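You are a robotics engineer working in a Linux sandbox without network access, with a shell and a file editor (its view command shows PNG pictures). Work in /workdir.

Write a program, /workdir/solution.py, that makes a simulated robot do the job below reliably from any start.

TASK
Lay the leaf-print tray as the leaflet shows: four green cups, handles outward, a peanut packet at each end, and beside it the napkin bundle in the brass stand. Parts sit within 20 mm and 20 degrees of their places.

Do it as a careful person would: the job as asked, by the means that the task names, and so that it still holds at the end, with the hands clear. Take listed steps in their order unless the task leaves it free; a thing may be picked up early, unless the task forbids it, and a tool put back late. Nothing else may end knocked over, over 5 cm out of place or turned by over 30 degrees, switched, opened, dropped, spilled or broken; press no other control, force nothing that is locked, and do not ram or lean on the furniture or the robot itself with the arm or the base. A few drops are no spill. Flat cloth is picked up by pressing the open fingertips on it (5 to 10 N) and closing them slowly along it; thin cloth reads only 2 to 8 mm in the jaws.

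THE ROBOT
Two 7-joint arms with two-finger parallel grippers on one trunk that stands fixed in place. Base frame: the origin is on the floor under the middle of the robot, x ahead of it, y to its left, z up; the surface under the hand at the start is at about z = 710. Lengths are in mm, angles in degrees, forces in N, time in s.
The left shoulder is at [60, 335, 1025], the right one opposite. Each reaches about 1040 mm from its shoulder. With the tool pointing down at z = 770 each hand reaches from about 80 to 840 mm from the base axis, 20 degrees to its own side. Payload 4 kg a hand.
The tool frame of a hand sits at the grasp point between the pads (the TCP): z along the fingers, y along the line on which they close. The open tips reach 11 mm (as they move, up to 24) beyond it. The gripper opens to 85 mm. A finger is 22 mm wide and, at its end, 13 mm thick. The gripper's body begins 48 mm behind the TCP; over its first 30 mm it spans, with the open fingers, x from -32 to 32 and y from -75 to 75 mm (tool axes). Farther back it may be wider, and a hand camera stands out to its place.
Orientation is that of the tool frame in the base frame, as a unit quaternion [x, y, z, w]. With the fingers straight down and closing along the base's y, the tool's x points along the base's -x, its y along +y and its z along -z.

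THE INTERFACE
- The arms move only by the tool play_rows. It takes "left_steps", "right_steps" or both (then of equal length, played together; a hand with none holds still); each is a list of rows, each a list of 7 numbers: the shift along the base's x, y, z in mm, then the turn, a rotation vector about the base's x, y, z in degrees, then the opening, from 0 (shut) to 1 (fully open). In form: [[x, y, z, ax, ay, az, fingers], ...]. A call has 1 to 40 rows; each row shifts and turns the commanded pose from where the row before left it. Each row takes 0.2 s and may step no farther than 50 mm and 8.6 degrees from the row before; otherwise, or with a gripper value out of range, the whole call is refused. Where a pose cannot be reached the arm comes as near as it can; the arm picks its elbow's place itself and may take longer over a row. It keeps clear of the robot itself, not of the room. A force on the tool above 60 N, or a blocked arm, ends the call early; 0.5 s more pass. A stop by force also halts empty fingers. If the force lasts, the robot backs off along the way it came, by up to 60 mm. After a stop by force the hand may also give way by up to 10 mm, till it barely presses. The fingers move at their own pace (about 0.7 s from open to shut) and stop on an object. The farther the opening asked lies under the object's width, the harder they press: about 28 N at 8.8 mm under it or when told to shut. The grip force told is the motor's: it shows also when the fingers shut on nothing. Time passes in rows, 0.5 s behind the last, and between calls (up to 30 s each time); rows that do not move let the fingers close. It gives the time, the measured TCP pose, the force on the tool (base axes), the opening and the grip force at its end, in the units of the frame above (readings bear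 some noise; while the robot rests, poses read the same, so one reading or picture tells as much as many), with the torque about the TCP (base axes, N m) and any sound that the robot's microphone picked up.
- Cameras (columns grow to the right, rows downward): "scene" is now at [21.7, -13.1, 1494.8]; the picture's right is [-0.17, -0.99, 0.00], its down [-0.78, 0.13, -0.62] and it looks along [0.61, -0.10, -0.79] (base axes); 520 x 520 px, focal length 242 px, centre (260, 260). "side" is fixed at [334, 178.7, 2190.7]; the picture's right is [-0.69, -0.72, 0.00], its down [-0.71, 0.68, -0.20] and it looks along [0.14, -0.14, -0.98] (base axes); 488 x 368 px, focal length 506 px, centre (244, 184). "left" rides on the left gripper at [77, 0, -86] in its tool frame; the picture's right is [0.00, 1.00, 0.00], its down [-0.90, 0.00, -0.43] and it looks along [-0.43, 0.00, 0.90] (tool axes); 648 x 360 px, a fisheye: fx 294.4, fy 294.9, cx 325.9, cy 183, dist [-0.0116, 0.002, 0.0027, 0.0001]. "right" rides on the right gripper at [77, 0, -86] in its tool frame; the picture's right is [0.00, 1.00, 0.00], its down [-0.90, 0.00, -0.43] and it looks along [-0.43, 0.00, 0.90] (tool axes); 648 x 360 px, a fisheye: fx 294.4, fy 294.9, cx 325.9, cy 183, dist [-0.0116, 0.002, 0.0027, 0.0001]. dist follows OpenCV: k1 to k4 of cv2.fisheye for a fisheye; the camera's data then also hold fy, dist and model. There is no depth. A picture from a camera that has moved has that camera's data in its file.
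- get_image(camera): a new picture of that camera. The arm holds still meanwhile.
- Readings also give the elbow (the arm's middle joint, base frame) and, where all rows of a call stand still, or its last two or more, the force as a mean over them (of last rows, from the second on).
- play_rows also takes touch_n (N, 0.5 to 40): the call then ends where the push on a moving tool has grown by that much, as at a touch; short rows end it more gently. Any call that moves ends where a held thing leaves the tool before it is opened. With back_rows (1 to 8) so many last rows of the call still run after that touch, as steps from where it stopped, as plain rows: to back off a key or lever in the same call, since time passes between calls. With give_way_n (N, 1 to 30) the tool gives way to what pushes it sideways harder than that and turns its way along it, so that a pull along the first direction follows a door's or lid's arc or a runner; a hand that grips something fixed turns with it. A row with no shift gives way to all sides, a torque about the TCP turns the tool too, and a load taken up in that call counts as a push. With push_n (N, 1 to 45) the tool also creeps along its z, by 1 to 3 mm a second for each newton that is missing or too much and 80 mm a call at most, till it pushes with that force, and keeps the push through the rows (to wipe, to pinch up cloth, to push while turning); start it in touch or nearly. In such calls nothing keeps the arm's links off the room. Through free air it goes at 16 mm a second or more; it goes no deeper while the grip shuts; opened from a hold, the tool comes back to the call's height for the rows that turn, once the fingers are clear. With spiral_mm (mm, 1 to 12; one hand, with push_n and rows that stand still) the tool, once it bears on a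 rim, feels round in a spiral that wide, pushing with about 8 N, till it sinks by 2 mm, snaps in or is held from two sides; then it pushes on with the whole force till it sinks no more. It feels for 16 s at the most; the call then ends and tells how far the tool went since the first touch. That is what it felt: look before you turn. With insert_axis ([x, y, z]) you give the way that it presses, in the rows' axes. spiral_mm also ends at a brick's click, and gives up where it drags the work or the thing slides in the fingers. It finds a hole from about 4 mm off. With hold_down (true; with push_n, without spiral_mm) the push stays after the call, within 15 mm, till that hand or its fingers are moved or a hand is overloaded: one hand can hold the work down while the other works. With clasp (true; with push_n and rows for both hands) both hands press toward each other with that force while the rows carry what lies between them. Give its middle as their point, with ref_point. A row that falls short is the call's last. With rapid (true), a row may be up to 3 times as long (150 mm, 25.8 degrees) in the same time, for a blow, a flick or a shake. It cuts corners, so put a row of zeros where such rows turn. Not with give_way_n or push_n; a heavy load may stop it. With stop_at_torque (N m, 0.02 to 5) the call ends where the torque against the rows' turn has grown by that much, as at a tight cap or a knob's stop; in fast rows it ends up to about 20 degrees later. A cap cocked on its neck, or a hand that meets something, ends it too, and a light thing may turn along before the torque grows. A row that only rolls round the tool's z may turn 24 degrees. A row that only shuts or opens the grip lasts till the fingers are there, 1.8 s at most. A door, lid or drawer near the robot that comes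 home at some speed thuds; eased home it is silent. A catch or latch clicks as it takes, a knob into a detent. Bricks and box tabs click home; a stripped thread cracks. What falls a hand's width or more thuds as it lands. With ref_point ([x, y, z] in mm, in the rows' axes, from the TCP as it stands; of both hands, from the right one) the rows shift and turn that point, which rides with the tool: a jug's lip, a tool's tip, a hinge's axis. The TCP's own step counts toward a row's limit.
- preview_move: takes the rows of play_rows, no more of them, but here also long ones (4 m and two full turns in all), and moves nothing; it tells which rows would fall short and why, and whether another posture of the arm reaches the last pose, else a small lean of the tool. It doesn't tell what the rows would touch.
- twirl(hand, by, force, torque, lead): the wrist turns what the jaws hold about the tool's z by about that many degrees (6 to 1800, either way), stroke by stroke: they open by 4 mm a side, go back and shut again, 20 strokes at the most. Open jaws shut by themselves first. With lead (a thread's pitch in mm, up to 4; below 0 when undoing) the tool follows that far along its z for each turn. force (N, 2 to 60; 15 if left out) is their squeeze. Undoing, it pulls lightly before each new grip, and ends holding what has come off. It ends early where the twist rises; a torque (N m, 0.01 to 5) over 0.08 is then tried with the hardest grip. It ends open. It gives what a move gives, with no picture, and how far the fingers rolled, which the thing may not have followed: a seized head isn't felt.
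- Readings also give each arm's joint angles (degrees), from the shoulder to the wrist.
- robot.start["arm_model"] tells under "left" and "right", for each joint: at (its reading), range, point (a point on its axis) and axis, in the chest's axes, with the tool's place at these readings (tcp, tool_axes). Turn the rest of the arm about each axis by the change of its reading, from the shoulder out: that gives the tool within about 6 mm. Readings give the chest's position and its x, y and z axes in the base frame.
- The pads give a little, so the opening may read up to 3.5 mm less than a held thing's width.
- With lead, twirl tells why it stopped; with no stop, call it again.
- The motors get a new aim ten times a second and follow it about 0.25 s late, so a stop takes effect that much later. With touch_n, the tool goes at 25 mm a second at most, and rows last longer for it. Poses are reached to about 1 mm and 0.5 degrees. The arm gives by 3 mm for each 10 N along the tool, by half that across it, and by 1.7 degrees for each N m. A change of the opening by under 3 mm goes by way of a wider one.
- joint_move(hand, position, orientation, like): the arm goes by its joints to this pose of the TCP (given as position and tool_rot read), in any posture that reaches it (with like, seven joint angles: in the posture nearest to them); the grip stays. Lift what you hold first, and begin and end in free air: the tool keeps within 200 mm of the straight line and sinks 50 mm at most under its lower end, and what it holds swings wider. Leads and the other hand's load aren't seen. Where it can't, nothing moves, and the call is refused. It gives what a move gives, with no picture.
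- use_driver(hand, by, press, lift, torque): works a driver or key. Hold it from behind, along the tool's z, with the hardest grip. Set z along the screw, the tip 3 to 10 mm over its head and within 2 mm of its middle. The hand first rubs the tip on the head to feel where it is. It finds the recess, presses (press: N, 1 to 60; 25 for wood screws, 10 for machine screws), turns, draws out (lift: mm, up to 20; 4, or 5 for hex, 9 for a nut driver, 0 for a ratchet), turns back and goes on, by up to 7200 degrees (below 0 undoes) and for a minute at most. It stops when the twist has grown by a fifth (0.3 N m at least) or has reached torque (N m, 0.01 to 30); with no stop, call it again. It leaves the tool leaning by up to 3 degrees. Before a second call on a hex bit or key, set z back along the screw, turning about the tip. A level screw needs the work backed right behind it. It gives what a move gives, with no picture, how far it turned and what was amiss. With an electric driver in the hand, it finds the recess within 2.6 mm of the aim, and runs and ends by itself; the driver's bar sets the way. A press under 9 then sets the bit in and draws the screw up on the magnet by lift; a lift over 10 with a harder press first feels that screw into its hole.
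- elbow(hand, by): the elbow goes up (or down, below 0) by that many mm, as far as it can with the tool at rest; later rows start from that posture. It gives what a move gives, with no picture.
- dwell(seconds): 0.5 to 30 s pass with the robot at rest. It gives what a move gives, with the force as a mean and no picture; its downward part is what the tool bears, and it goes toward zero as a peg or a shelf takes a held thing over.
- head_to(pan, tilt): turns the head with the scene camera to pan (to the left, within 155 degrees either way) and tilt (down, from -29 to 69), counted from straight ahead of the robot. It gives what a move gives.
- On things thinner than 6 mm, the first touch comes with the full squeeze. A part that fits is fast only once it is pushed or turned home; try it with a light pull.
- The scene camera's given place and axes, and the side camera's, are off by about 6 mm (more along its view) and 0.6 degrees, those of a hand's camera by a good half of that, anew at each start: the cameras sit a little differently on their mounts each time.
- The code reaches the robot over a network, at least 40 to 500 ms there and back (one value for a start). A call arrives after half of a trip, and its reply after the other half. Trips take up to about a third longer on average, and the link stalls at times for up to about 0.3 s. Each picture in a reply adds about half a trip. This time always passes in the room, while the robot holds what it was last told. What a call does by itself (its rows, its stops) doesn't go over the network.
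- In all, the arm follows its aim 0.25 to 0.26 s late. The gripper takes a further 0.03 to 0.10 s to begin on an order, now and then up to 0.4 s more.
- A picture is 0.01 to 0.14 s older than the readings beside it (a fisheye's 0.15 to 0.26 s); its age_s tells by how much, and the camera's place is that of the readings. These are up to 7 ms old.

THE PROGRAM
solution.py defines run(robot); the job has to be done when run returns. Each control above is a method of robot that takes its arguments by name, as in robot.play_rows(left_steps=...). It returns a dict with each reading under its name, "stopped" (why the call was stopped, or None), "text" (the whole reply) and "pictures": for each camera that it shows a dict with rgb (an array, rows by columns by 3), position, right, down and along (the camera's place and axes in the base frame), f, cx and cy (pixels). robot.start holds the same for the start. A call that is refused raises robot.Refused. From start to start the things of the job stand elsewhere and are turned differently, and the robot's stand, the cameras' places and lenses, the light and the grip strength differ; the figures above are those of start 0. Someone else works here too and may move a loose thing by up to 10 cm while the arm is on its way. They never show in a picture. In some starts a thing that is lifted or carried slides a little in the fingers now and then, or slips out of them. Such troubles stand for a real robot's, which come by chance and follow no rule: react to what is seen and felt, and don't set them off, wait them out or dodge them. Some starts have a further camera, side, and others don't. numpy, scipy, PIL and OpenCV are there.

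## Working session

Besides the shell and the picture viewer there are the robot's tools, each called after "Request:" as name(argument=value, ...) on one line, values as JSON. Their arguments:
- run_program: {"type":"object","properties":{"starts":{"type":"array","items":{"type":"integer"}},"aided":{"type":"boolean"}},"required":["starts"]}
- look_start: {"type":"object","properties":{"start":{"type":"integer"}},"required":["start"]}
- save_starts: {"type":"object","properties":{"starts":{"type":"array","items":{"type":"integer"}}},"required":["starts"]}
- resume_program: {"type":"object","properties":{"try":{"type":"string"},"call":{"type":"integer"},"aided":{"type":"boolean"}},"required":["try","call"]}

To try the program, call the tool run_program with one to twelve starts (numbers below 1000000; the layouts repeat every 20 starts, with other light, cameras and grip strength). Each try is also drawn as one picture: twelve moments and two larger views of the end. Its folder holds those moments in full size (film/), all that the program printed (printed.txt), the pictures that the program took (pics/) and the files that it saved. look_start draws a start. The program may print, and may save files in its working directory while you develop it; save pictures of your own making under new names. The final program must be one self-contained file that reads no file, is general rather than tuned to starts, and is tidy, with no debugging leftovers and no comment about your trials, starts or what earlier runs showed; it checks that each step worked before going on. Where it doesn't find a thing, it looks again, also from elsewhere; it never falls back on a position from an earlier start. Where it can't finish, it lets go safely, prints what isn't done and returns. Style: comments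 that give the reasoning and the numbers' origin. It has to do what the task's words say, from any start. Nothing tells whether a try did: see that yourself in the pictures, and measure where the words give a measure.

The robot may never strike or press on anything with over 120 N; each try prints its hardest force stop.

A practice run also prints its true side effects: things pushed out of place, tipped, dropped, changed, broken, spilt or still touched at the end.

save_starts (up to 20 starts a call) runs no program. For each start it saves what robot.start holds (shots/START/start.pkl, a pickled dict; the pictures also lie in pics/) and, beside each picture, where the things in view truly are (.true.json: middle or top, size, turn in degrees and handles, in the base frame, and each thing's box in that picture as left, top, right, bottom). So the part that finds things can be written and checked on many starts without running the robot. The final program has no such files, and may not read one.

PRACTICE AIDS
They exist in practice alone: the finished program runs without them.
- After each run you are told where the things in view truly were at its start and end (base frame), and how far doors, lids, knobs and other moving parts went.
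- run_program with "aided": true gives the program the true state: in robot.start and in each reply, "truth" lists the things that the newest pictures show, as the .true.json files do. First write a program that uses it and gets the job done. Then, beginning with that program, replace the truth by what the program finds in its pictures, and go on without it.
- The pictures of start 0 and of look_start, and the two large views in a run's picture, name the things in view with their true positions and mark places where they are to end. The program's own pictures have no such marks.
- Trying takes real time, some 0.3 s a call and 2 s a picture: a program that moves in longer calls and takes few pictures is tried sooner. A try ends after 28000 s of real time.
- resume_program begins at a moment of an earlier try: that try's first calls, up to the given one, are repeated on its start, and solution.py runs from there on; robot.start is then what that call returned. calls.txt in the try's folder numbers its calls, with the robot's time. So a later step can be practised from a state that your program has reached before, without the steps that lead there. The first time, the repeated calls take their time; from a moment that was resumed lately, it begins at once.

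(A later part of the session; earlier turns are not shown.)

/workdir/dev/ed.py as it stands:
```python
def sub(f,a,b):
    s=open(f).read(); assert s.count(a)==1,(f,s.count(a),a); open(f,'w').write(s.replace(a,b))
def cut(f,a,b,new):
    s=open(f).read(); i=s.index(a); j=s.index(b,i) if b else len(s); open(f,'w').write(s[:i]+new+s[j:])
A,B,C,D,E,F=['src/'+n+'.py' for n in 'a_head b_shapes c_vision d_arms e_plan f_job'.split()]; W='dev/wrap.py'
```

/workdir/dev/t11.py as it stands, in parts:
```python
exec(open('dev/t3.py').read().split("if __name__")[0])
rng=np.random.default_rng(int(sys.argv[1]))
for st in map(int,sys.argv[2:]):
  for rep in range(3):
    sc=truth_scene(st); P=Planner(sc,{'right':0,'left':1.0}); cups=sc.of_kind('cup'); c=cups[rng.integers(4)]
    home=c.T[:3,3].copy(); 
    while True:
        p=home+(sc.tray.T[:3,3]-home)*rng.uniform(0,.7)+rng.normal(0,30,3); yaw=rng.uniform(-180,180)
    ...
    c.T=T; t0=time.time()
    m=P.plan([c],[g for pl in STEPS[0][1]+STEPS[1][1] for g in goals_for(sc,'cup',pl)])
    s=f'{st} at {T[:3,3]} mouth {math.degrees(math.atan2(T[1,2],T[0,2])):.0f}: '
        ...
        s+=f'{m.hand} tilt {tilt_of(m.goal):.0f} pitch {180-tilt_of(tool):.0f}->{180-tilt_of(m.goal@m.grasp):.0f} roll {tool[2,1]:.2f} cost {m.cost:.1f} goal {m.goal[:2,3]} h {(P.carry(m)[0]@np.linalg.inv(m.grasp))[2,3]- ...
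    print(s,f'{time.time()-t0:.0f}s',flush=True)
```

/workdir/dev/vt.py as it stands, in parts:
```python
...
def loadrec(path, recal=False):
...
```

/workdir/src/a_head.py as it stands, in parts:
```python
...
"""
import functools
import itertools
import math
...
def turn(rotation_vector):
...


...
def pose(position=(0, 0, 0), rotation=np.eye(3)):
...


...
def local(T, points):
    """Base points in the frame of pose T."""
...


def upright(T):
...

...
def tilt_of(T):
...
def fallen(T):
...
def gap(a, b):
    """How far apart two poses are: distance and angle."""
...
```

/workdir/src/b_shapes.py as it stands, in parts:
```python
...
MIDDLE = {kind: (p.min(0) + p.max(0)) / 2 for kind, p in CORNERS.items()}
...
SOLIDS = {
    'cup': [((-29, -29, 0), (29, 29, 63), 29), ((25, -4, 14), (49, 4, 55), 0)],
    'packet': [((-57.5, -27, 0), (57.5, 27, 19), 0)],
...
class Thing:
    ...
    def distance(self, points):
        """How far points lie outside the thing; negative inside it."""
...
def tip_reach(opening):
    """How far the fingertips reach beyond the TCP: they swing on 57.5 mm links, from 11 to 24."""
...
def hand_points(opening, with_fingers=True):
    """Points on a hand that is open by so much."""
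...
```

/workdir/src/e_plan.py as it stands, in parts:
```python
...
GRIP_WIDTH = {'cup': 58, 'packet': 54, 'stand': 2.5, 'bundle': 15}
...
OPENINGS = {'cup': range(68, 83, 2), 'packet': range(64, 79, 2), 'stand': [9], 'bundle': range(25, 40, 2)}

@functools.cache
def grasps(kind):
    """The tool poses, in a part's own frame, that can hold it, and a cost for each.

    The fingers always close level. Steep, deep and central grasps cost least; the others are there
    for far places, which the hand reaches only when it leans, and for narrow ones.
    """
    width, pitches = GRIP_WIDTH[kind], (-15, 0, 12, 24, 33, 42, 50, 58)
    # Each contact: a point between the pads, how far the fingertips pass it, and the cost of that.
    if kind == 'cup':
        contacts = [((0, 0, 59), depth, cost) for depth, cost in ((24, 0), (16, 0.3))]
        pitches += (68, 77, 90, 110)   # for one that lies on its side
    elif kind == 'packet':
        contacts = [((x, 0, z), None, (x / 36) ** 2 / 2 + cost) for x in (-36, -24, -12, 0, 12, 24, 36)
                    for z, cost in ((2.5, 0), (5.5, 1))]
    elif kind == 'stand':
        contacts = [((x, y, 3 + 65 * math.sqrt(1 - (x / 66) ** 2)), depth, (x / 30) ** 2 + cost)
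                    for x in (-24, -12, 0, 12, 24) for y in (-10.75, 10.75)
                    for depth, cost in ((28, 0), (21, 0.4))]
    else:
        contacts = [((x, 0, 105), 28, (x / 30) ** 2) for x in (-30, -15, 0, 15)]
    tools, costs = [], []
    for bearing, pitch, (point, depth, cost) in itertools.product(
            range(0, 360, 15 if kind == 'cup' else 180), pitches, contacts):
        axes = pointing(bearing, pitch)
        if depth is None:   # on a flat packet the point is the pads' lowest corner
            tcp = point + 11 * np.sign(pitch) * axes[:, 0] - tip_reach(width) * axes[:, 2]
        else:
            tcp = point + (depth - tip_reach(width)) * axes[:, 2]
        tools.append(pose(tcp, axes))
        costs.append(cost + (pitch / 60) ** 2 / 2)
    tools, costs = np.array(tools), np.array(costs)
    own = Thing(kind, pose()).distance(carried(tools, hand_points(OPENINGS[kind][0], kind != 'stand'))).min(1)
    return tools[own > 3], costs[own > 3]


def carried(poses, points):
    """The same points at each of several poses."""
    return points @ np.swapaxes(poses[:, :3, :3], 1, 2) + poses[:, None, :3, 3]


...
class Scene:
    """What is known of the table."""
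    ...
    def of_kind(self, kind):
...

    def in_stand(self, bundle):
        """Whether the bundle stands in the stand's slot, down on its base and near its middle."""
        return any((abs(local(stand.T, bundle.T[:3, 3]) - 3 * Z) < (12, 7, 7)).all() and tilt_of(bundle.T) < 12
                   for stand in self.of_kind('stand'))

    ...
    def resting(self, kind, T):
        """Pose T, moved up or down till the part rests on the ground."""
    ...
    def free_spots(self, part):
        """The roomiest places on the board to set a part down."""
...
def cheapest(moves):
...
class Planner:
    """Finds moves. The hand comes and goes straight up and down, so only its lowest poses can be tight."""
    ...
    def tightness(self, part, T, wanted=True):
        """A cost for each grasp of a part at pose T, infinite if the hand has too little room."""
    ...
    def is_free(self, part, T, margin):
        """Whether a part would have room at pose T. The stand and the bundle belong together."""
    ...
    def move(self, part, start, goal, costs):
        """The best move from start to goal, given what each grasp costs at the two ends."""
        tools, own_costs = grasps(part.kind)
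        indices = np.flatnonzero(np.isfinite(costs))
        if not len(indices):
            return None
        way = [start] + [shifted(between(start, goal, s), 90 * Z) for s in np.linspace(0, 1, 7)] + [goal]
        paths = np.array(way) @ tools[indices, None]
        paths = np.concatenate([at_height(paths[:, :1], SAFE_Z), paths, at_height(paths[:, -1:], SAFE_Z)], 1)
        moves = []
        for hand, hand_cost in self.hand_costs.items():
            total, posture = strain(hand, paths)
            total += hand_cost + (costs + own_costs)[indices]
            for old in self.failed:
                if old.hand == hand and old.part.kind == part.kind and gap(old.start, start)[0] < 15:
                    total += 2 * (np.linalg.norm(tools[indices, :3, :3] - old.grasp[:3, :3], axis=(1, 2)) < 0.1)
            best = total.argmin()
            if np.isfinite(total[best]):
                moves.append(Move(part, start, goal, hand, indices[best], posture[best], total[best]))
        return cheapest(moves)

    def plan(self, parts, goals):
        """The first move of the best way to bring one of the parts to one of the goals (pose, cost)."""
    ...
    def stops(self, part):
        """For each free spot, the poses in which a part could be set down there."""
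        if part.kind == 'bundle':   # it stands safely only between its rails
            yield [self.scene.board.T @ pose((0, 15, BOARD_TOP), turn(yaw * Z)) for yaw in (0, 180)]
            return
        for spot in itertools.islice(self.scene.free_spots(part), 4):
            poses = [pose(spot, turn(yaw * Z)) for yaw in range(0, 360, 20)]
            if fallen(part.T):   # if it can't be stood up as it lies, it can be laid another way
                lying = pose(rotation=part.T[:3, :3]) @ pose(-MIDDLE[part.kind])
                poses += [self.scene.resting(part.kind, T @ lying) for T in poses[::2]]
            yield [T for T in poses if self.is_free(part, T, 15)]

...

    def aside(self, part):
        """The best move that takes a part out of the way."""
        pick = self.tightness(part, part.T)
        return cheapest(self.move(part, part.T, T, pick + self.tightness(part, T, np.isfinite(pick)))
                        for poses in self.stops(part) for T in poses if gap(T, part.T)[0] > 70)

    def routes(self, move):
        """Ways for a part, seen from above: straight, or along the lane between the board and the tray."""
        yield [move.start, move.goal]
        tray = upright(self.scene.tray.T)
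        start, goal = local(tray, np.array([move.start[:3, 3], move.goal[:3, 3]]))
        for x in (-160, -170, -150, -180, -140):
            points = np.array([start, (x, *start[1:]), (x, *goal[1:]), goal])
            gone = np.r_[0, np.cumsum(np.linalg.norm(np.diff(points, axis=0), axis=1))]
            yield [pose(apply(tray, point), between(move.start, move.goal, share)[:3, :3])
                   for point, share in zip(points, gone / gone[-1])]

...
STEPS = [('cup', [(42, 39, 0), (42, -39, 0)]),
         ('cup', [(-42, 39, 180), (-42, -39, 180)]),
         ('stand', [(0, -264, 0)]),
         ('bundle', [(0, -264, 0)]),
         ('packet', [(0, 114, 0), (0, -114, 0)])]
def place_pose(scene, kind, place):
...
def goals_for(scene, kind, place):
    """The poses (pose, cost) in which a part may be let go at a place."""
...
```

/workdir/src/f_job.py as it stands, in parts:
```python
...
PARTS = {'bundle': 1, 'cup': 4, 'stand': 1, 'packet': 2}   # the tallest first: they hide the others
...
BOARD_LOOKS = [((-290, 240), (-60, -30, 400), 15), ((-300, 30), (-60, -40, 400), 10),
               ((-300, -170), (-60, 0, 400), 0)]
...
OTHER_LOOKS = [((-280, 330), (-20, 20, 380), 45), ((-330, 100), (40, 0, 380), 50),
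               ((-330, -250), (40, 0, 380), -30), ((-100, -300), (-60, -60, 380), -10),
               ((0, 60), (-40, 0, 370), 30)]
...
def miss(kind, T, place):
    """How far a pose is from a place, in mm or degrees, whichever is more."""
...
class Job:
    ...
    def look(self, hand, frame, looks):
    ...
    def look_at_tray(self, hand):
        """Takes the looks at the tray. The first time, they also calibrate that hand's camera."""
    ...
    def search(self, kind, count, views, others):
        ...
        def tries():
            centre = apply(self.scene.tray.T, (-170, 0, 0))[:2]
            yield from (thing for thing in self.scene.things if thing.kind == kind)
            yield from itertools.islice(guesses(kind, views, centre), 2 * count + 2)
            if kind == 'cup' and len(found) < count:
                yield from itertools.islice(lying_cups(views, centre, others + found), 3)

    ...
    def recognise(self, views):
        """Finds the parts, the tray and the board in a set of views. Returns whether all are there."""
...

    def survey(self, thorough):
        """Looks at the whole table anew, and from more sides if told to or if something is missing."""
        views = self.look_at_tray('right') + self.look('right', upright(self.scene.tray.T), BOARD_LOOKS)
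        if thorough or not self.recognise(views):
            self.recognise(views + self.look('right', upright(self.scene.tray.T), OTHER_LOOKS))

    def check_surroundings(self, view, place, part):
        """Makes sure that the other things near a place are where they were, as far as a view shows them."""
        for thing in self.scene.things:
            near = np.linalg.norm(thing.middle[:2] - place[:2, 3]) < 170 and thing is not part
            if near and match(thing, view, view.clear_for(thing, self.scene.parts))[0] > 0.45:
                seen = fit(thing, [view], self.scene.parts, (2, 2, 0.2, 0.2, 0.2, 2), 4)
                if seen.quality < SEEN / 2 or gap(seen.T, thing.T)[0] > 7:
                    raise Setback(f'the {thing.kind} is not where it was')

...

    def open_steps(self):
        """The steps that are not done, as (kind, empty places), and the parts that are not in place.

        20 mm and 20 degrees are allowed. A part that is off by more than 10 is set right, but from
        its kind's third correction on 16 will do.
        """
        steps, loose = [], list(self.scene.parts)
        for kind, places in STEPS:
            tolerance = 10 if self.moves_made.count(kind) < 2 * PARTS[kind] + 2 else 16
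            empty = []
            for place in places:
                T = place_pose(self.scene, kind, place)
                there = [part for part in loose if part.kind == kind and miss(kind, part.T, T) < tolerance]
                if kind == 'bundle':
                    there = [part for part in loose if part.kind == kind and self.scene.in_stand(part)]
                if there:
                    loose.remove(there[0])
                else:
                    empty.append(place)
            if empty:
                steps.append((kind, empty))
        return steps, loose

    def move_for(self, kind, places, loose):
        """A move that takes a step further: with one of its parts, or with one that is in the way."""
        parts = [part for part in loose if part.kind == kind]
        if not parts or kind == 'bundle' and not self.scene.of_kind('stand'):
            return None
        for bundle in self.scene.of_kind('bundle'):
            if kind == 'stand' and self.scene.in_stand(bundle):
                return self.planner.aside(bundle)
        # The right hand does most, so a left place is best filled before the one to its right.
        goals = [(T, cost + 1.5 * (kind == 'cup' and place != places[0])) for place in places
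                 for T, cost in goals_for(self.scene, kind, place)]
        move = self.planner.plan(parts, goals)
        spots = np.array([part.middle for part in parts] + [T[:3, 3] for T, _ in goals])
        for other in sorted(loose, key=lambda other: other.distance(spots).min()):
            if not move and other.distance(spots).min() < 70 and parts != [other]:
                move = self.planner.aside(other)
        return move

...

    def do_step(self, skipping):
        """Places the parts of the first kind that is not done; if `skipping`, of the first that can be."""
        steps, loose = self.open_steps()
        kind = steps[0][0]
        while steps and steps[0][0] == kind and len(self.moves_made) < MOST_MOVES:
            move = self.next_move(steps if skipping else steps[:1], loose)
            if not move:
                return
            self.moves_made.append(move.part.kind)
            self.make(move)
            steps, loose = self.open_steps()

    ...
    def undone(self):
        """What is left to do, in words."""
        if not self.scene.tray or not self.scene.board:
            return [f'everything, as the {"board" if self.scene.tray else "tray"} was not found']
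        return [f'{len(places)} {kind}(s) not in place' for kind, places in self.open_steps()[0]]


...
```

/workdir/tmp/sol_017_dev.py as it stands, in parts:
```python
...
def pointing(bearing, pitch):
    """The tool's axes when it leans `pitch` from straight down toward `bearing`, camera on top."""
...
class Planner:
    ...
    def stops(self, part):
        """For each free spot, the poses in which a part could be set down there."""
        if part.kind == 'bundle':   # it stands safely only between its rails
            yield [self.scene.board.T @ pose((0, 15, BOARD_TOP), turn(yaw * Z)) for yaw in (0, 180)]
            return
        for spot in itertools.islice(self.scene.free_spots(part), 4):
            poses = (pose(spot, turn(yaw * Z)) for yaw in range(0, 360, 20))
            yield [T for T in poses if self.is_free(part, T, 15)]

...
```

View /workdir/tmp/a.png

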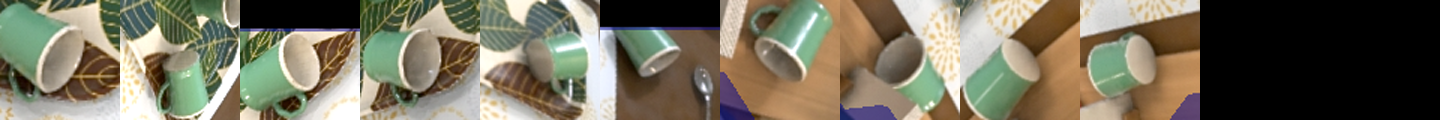

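```bash
cd /workdir && cat > tmp/e.py <<'E'
exec(open('dev/ed.py').read())
# grasps
cut(E,"@functools.cache\ndef grasps(kind):","def carried(",'''@functools.cache
def grasps(kind):
    """The tool poses, in a part's own frame, that can hold it, and a cost for each.

    Steep, deep and central grasps cost least; the others are there for far places, which the hand
    reaches only when it leans, and for narrow ones.
    """
    width, pitches = GRIP_WIDTH[kind], (-15, 0, 12, 24, 33, 42, 50, 58)
    # Each contact: a point between the pads, how far the fingertips pass it, and the cost of that.
    if kind == 'cup':
        contacts = [((0, 0, 59), depth, cost) for depth, cost in ((24, 0), (16, 0.3))]
        pitches += (68, 77)   # for one that lies on its side
    elif kind == 'packet':
        contacts = [((x, 0, z), None, (x / 36) ** 2 / 2 + cost) for x in (-36, -24, -12, 0, 12, 24, 36)
                    for z, cost in ((2.5, 0), (5.5, 1))]
    elif kind == 'stand':
        contacts = [((x, y, 3 + 65 * math.sqrt(1 - (x / 66) ** 2)), depth, (x / 30) ** 2 + cost)
                    for x in (-24, -12, 0, 12, 24) for y in (-10.75, 10.75)
                    for depth, cost in ((28, 0), (21, 0.4))]
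    else:
        contacts = [((x, 0, 105), 28, (x / 30) ** 2) for x in (-30, -15, 0, 15)]
    tools, costs = [], []
    for bearing, pitch, (point, depth, cost) in itertools.product(
            range(0, 360, 15 if kind == 'cup' else 180), pitches, contacts):
        axes = pointing(bearing, pitch)
        if depth is None:   # on a flat packet the point is the pads' lowest corner
            tcp = point + 11 * np.sign(pitch) * axes[:, 0] - tip_reach(width) * axes[:, 2]
        else:
            tcp = point + (depth - tip_reach(width)) * axes[:, 2]
        tools.append(pose(tcp, axes))
        costs.append(cost + (pitch / 60) ** 2 / 2)
    # A lying cup can also be taken by its two ends, to lay it down where it is easier to stand up.
    for bearing, roll in itertools.product(range(0, 360, 15) if kind == 'cup' else (), (90, -90)):
        axes = pointing(bearing, 90) @ turn(roll * Z)
        tools.append(pose(31.5 * Z + (2 - tip_reach(63)) * axes[:, 2], axes))
        costs.append(1)
    tools, costs = np.array(tools), np.array(costs)
    own = Thing(kind, pose()).distance(carried(tools, hand_points(OPENINGS[kind][0], kind != 'stand'))).min(1)
    return tools[own > 2], costs[own > 2]


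''')
sub(B,"((25, -4, 14), (49, 4, 55), 0)]","((25, -8, 14), (51, 8, 57), 0)]")
sub(B,"""    'cup': [((-29, -29, 0)""","""    # A handle's direction is seen to some 5 degrees only, so its box is wider than the handle.
    'cup': [((-29, -29, 0)""")
sub(E,"""            poses = [pose(spot, turn(yaw * Z)) for yaw in range(0, 360, 20)]
            if fallen(part.T):   # if it can't be stood up as it lies, it can be laid another way
                lying = pose(rotation=part.T[:3, :3]) @ pose(-MIDDLE[part.kind])
                poses += [self.scene.resting(part.kind, T @ lying) for T in poses[::2]]
""","""            poses = (pose(spot, turn(yaw * Z)) for yaw in range(0, 360, 20))
""")
cut(E,"    def aside(self, part):","    def routes(",'''    def nearest_move(self, part, poses):
        """The best move that takes a part to any one of some poses."""
        pick = self.tightness(part, part.T)
        return cheapest(self.move(part, part.T, T, pick + self.tightness(part, T, np.isfinite(pick))) for T in poses)

    def aside(self, part):
        """The best move that takes a part out of the way."""
        return self.nearest_move(part, [T for poses in self.stops(part) for T in poses if gap(T, part.T)[0] > 70])

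    def stand_up(self, cup):
        """The best move that stands a lying cup on the board, or else lays it there so that it can be.

        That is easiest when its mouth faces the robot's side. It lies on its wall and its handle.
        """
        lying = [self.scene.resting('cup', pose(spot, turn(yaw * Z) @ turn(86 * X) @ turn(roll * Z)) @ pose(-31.5 * Z))
                 for spot in itertools.islice(self.scene.free_spots(cup), 2)
                 for yaw in (-30, 0, 180, 210) for roll in (-34, 214)]
        return (self.nearest_move(cup, itertools.chain(*self.stops(cup)))
                or self.nearest_move(cup, [T for T in lying if self.is_free(cup, T, 15)]))

''')
sub(E,"""        if not len(indices):
            return None
""","""        # Near a half turn, a slightly corrected start would send the hand round the other way.
        if not len(indices) or gap(start, goal)[1] > 170:
            return None
""")
# survey
sub(F,"""            yield from (thing for thing in self.scene.things if thing.kind == kind)
""","""            yield from (thing for thing in self.scene.things if thing.kind == kind and not fallen(thing.T))
""")
cut(F,"    def survey(self, thorough):","    def check_surroundings",'''    def survey(self, thorough):
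        """Looks at the whole table anew, and from more sides if told to or if something is missing."""
        tray = upright(self.scene.tray.T)
        views = self.look_at_tray('right') + self.look('right', tray, BOARD_LOOKS)
        looks = list(OTHER_LOOKS) if not self.recognise(views) or thorough else []
        for part in self.scene.parts:
            if fallen(part.T):   # a lying cup's two ends look alike from above
                looks += [(local(tray, part.middle)[:2], turn(bearing * Z) @ (-240, 0, 360), bearing)
                          for bearing in (-70, 0, 70)]
        if looks:
            self.recognise(views + self.look('right', tray, looks))

''')
cut(F,"    def open_steps(self):","    def do_step(",'''    def open_steps(self):
        """The steps that are not done, and the parts that are not in place.

        Each step comes as its kind, its empty places and the parts that may be moved for it: those
        that are not in the places of this step or an earlier one.
        20 mm and 20 degrees are allowed. A part that is off by more than 10 is set right, but if
        its kind has been moved very often, 16 will do.
        """
        steps, loose = [], list(self.scene.parts)
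        for kind, places in STEPS:
            tolerance = 10 if self.moves_made.count(kind) < 2 * PARTS[kind] + 2 else 16
            empty = []
            for place in places:
                T = place_pose(self.scene, kind, place)
                there = [part for part in loose if part.kind == kind and (
                    self.scene.in_stand(part) if kind == 'bundle' else miss(kind, part.T, T) < tolerance)]
                if there:
                    loose.remove(there[0])
                else:
                    empty.append(place)
            if empty:
                steps.append((kind, empty, list(loose)))
        return steps, loose

    def move_for(self, step, loose):
        """A move that takes a step further: with one of its parts, or with one that is in the way."""
        (kind, places, movable), scene, planner = step, self.scene, self.planner
        parts = [part for part in loose if part.kind == kind]
        if not parts or kind == 'bundle' and not scene.of_kind('stand'):
            return None
        for bundle in scene.of_kind('bundle'):
            if kind == 'stand' and scene.in_stand(bundle):
                return planner.aside(bundle)
        # The right hand does most, so a left place is best filled before the one to its right.
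        goals = [(T, cost + 1.5 * (kind == 'cup' and place != places[0])) for place in places
                 for T, cost in goals_for(scene, kind, place)]

        def attempt():
            lying = [part for part in parts if kind == 'cup' and fallen(part.T)]
            return (cheapest(map(planner.stand_up, lying))
                    or planner.plan([part for part in parts if not fallen(part.T)], goals))

        move = attempt()
        for other in movable:
            spots = [part.middle for part in parts if part is not other] + [T[:3, 3] for T, _ in goals]
            if not move and other.distance(np.array(spots)).min() < 90:
                with scene.without(other):
                    in_the_way = attempt()
                if in_the_way and in_the_way.part is not other:
                    move = planner.aside(other)
        return move

    def next_move(self, steps, loose):
        for step in steps:
            # As a last resort the hand may brush a neighbour; it goes down by touch anyway.
            for self.planner.least_room in (2, -1):
                move = self.move_for(step, loose)
                if move:
                    return move
        return None

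''')
sub(F,"for kind, places in self.open_steps()[0]]","for kind, places, _ in self.open_steps()[0]]")
sub(E,"    def in_stand(self, bundle):",'''    @contextlib.contextmanager
    def without(self, part):
        """Leaves a part out of the scene for a while."""
        self.parts.remove(part)
        try:
            yield
        finally:
            self.parts.append(part)

    def in_stand(self, bundle):''')
sub(A,"import functools\n","import contextlib\nimport functools\n")
sub('dev/t11.py',"""m=P.plan([c],[g for pl in STEPS[0][1]+STEPS[1][1] for g in goals_for(sc,'cup',pl)])""","m=P.stand_up(c)")
sub('dev/t11.py',"""    print(s,f'{time""","""    if m and fallen(m.goal): c.T=m.goal; m=P.stand_up(c); s+=f' THEN {m and round(tilt_of(m.goal))}'
    print(s,f'{time""")
E
python3 tmp/e.py; export OMP_NUM_THREADS=1 OPENBLAS_NUM_THREADS=1; cat > tmp/v.py <<'E'
exec(open('dev/t10.py').read().split("if __name__")[0])
print({k:len(grasps(k)[0]) for k in PARTS})
for run,i in (('020_start102',41),('020_start110',44),('020_start116',20)):
    R,S,V=loadrec('runs/'+run); sc=Scene(); th=[Thing(k,T) for k,T in S[i]['things']]; sc.tray,sc.board,sc.parts=th[0],th[1],th[2:]
    P=Planner(sc,{'right':0,'left':1})
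    for p in sc.parts:
        if fallen(p.T):
            m=P.stand_up(p); print(p, m and (round(tilt_of(m.goal)),m.hand,round(m.cost,1)))
E
(python3 tmp/v.py > tmp/p0.txt; timeout 400 python3 dev/t11.py 1 0 1 2 5 > tmp/p1.txt) & timeout 500 python3 dev/t11.py 2 8 9 13 14 > tmp/p2.txt; wait; cat tmp/p0.txt; cat tmp/p1.txt tmp/p2.txt | grep -v "tilt 0"; cat tmp/p1.txt tmp/p2.txt | wc -l
```

```text
{'bundle': 59, 'cup': 284, 'stand': 88, 'packet': 218}
cup at (488, -296, 735), turned 86, leaning 84 (86, 'right', np.float64(1.1))
cup at (765, -122, 740), turned 178, leaning 83 (86, 'right', np.float64(1.2))
cup at (728, -202, 741), turned -113, leaning 82 (86, 'right', np.float64(1.0))
cup at (922, -351, 731), turned 67, leaning 81 (0, 'right', np.float64(0.5))
cup at (649, -193, 736), turned 98, leaning 80 (0, 'right', np.float64(1.7))
0 at [ 609.  -186.3  751.5] mouth 10: right tilt 86 pitch 15->14 roll -0.19 cost 2.3 goal [ 430.  -346.4] h 135 THEN 0 5s
1 at [ 519.5 -210.9  752.6] mouth 40: right tilt 86 pitch 41->41 roll -0.03 cost 6.7 goal [ 394.2 -339.7] h 125 THEN 86 3s
2 at [ 637.8 -167.1  744.6] mouth 20: right tilt 86 pitch 4->6 roll -0.03 cost 1.0 goal [ 516.7 -253.1] h 145 THEN 0 3s
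2 at [ 507.4 -206.   752.6] mouth -58: right tilt 86 pitch 11->12 roll 0.03 cost 1.0 goal [ 505.  -119.6] h 75 THEN 0 2s
5 at [ 743.5 -141.7  744.6] mouth 27: left tilt 86 pitch 34->34 roll -0.03 cost 2.6 goal [ 669.  -173.4] h 75 THEN 86 2s
8 at [ 487.1 -134.8  752.6] mouth 36: right tilt 86 pitch 4->6 roll -0.03 cost 1.0 goal [ 566.3 -262.9] h 75 THEN 0 2s
13 at [750.  -81.7 752.6] mouth 143: right tilt 86 pitch 19->19 roll -0.03 cost 1.0 goal [ 611.3 -227.8] h 135 THEN 86 4s
24
```

```bash
cd /workdir && wc -l src/*.py && cat src/a_head.py src/b_shapes.py
```

```text
  100 src/a_head.py
  164 src/b_shapes.py
  380 src/c_vision.py
  142 src/d_arms.py
  321 src/e_plan.py
  451 src/f_job.py
 1558 total
"""Lays the leaf-print tray as its leaflet shows: cups, stand, napkin bundle, packets.

The hand cameras find the things by fitting the outlines of small shape models to their pictures.
A planner picks a grasp that is in reach and clear of the neighbours both where a part is and where
it is to go; if there is none, the part is first set down on the board, turned as needed. After each
move the program looks again and goes on from what it sees.

Lengths are in mm, angles in degrees. A pose is a 4 x 4 matrix in the base frame.
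"""
import contextlib
import functools
import itertools
import math

import cv2
import numpy as np
from scipy.optimize import least_squares
from scipy.spatial.transform import Rotation

# ----------------------------------------------------------------------------------------------
# Poses
# ----------------------------------------------------------------------------------------------

X, Y, Z = np.eye(3)


def unit(v):
    return v / (np.linalg.norm(v, axis=-1, keepdims=True) + 1e-9)


def ramp(x, zero, one):
    """Rises from 0 at `zero` to 1 at `one`."""
    return np.clip((x - zero) / (one - zero), 0, 1)


def wrap(angle):
    return (angle + 180) % 360 - 180


def turn(rotation_vector):
    return Rotation.from_rotvec(rotation_vector, degrees=True).as_matrix()


def turn_between(a, b):
    """The rotation vector, in base axes, that turns pose a into pose b."""
    return Rotation.from_matrix(b[:3, :3] @ a[:3, :3].T).as_rotvec(degrees=True)


def pose(position=(0, 0, 0), rotation=np.eye(3)):
    T = np.eye(4)
    T[:3, :3], T[:3, 3] = rotation, position
    return T


def shifted(T, by):
    return pose(by) @ T


def apply(T, points):
    return np.asarray(points, float) @ T[:3, :3].T + T[:3, 3]


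def local(T, points):
    """Base points in the frame of pose T."""
    return (points - T[:3, 3]) @ T[:3, :3]


def upright(T):
    return pose(T[:3, 3], turn(yaw_of(T) * Z))


def between(a, b, share):
    return pose(a[:3, 3] + share * (b[:3, 3] - a[:3, 3]), turn(share * turn_between(a, b)) @ a[:3, :3])


def yaw_of(T):
    return math.degrees(math.atan2(T[1, 0] - T[0, 1], T[0, 0] + T[1, 1]))


def tilt_of(T):
    return math.degrees(math.acos(np.clip(T[2, 2], -1, 1)))


def fallen(T):
    return tilt_of(T) > 45


def gap(a, b):
    """How far apart two poses are: distance and angle."""
    return np.linalg.norm(a[:3, 3] - b[:3, 3]), np.linalg.norm(turn_between(a, b))


def grid(xs, ys, zs):
    return np.array(list(itertools.product(xs, ys, zs)), float)


def circle(radius, z):
    a = np.radians(np.arange(0, 360, 10))
    return np.c_[radius * np.cos(a), radius * np.sin(a), np.full(len(a), z)]


# ----------------------------------------------------------------------------------------------
# The things. Sizes are measured on the things themselves. Each has its origin in the middle of
# its underside, z up.
# ----------------------------------------------------------------------------------------------

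TABLE_Z = 710        # given with the robot; parts are set down by touch, so it need not be exact
BOARD_TOP = 8        # the board's thickness
TRAY_FLOOR = 3       # the tray's floor above its foot, which stands on a 1 mm placemat

# Middle line of a cup's handle, a 6 mm tube on the cup's +x side.
HANDLE = np.array([(29, 0, 51), (35, 0, 52), (40, 0, 50), (44, 0, 46), (46, 0, 38), (45, 0, 30),
                   (41, 0, 24), (35, 0, 19), (28, 0, 17)], float)


def arch(y):
    """Edge of one of the stand's two plates: half an ellipse on the 3 mm base."""
    a = np.radians(np.arange(0, 181, 12))
    return np.c_[66 * np.cos(a), np.full(len(a), y), 3 + 65 * np.sin(a)]


def rounded(half_x, half_y, radius, z):
    ring = circle(radius, z)
    return ring + np.sign(ring + 1e-6) * (half_x - radius, half_y - radius, 0)


# How a thing looks: convex patches (colour, corner points, normal if it shows from one side only).
# Later patches cover earlier ones.
LOOKS = {
    'cup': [('green', np.r_[circle(26, 3), circle(27.5, 58)], None),
            ('white', circle(29.8, 63), Z), ('white', circle(25, 0), -Z)],
    'packet': [('red', np.r_[grid((-57.5, 57.5), (-27, 27), (9.5,)),
                             grid((-36, 36), (-17, 17), (1, 18))], None),
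               ('white', np.r_[grid((7, 42), (-26.5, 26.5), (10,)),
                               grid((7, 42), (-14, 14), (17,))], Z)],
    'stand': [('brass', grid((-66, 66), (-19, 19), (0, 3)), None),
              ('brass', np.r_[arch(-12), arch(-9.5)], None),
              ('brass', np.r_[arch(12), arch(9.5)], None)],
    'bundle': [('white', grid((-57.5, 57.5), (-7.5, 7.5), (0, 105)), None),
               ('green', grid((-14, 14), (-7.5, 7.5), (105,)), Z),
               ('green', grid((-14, 14), (7.5,), (0, 105)), Y),
               ('green', grid((-14, 14), (-7.5,), (0, 105)), -Y)],
    'tray': [('print', rounded(97.5, 172.5, 60, 14.5), None)],
    'board': [('wood', grid((-95, 95), (-265, 265), (BOARD_TOP - 1.5,)), None)],
}
CORNERS = {kind: np.concatenate([p[1] for p in patches]) for kind, patches in LOOKS.items()}
MIDDLE = {kind: (p.min(0) + p.max(0)) / 2 for kind, p in CORNERS.items()}

FLAT = ('tray', 'board')

# The room a thing takes: boxes (lowest corner, highest corner, radius of the upright edges).
SOLIDS = {
    # A handle's direction is seen to some 5 degrees only, so its box is wider than the handle.
    'cup': [((-29, -29, 0), (29, 29, 63), 29), ((25, -8, 14), (51, 8, 57), 0)],
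    'packet': [((-57.5, -27, 0), (57.5, 27, 19), 0)],
    'stand': [((-66, -19, 0), (66, 19, 3), 0)] + [
        ((-x, -12, 0), (x, 12, z), 0) for x, z in ((65, 26), (57, 46), (42, 60), (23, 68))],
    'bundle': [((-57.5, -7.5, 0), (57.5, 7.5, 105), 0)],
    # The rails on the board that hold the bundle.
    'board': [((-42, -2, 0), (42, 32, 34), 0)],
    # The hands have no business beyond the placemat's left end, where the 239 mm leaflet leans back
    # on its easel, nor among the tea things farther out on the right.
    'tray': [((x, 222, 0), (300, 650, z), 0) for x, z in ((0, 90), (50, 170), (95, 245))] + [
        ((-30, -800, 0), (400, -410, 130), 0)],
}


def plan_distance(points, half, radius):
    """How far points lie outside a rounded rectangle about the origin, seen from above."""
    x, y = abs(points[..., 0]) - half[0] + radius, abs(points[..., 1]) - half[1] + radius
    return np.hypot(np.maximum(x, 0), np.maximum(y, 0)) + np.minimum(np.maximum(x, y), 0) - radius


class Thing:
    def __init__(self, kind, T, quality=0.0):
        self.kind, self.T, self.quality = kind, T, quality
        self.handle_known = False

    @property
    def middle(self):
        return apply(self.T, MIDDLE[self.kind])

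    @property
    def corners(self):
        return apply(self.T, CORNERS[self.kind])

    def distance(self, points):
        """How far points lie outside the thing; negative inside it."""
        points, least = local(self.T, points), np.inf
        for low, high, radius in SOLIDS[self.kind]:
            p, half = points - np.add(low, high) / 2, np.subtract(high, low) / 2
            side, top = plan_distance(p, half, radius), abs(p[..., 2]) - half[2]
            least = np.minimum(least, np.hypot(np.maximum(side, 0), np.maximum(top, 0))
                               + np.minimum(np.maximum(side, top), 0))
        return least

    def __repr__(self):
        x, y, z = self.T[:3, 3]
        return (f'{self.kind} at ({x:.0f}, {y:.0f}, {z:.0f}), turned {yaw_of(self.T):.0f}, '
                f'leaning {tilt_of(self.T):.0f}')


# ----------------------------------------------------------------------------------------------
# The hand's shape, in tool axes
# ----------------------------------------------------------------------------------------------

FULL_OPENING = 85
CAMERA = np.array([77., 0, -86])   # the hand camera's place
CAMERA_LEAN = 25.5                 # it looks back at the fingers by this angle


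def tip_reach(opening):
    """How far the fingertips reach beyond the TCP: they swing on 57.5 mm links, from 11 to 24."""
    return math.sqrt(57.5 ** 2 - (opening / 2 - 5.5) ** 2) - 33


def finger_blocks(opening):
    """Convex blocks, each given by its corners, that hold the fingers and their links.

    The sizes come from touching a known edge with the hand at several openings. The first two
    blocks are the fingers themselves.
    """
    y, z = opening / 2, tip_reach(opening)
    link_z = -1.5 - 0.22 * opening - 0.0018 * opening ** 2
    one = [grid((-11, 11), (y, y + 13), (z - 37, z)),                # the finger
           grid((-19, 19), (y + 1, y + 17), (z - 52, z - 37)),       # its knuckle
           np.stack([grid((-19, 19), (5, 21), (-80,)),               # the inner link
                     grid((-19, 19), (y + 1, y + 16), (z - 42,))], 1).reshape(-1, 3),
           grid((-6, 6), (y + 17, y + 37.5), (-93, link_z))]         # the outer link
    return [block * (1, side, 1) for block in one for side in (1, -1)]


BODY_BLOCKS = [grid((-32, 32), (-24, 24), (-62, -48)),      # palm
               grid((-32, 32), (-42, 42), (-82, -62)),
               grid((-54, 40), (-42, 42), (-142, -82)),     # motor
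               grid((40, 98), (-22, 22), (-125, -80)),      # camera
               grid((40, 82), (-46, 46), (-165, -138)),     # its bracket
               grid((-42, 42), (-42, 42), (-300, -142))]    # wrist


def skin(block, spacing):
    """Points all over the faces of a block that is given by its eight corners."""
    corners = block.reshape(2, 2, 2, 3)
    sizes = [np.linalg.norm(np.diff(corners, axis=axis), axis=-1).max() for axis in range(3)]
    shares = grid(*(np.linspace(0, 1, math.ceil(size / spacing) + 1) for size in sizes))
    shares = shares[(shares % 1 == 0).any(1)]
    weights = np.stack([1 - shares, shares], -1)
    return np.einsum('ni,nj,nk,ijkl->nl', weights[:, 0], weights[:, 1], weights[:, 2], corners)


@functools.cache
def hand_points(opening, with_fingers=True):
    """Points on a hand that is open by so much."""
    return np.concatenate([skin(block, 10) for block in finger_blocks(opening)[0 if with_fingers else 2:]]
                          + [skin(block, 20) for block in BODY_BLOCKS])


@functools.cache
def part_points(kind):
    """Points on a part."""
    points = [skin(grid(*zip(low, high)), 10) for low, high, radius in SOLIDS[kind] if not radius]
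    points += [circle(radius, z) for low, high, radius in SOLIDS[kind] if radius
               for z in np.linspace(low[2], high[2], 5)]
    return np.concatenate(points)
```

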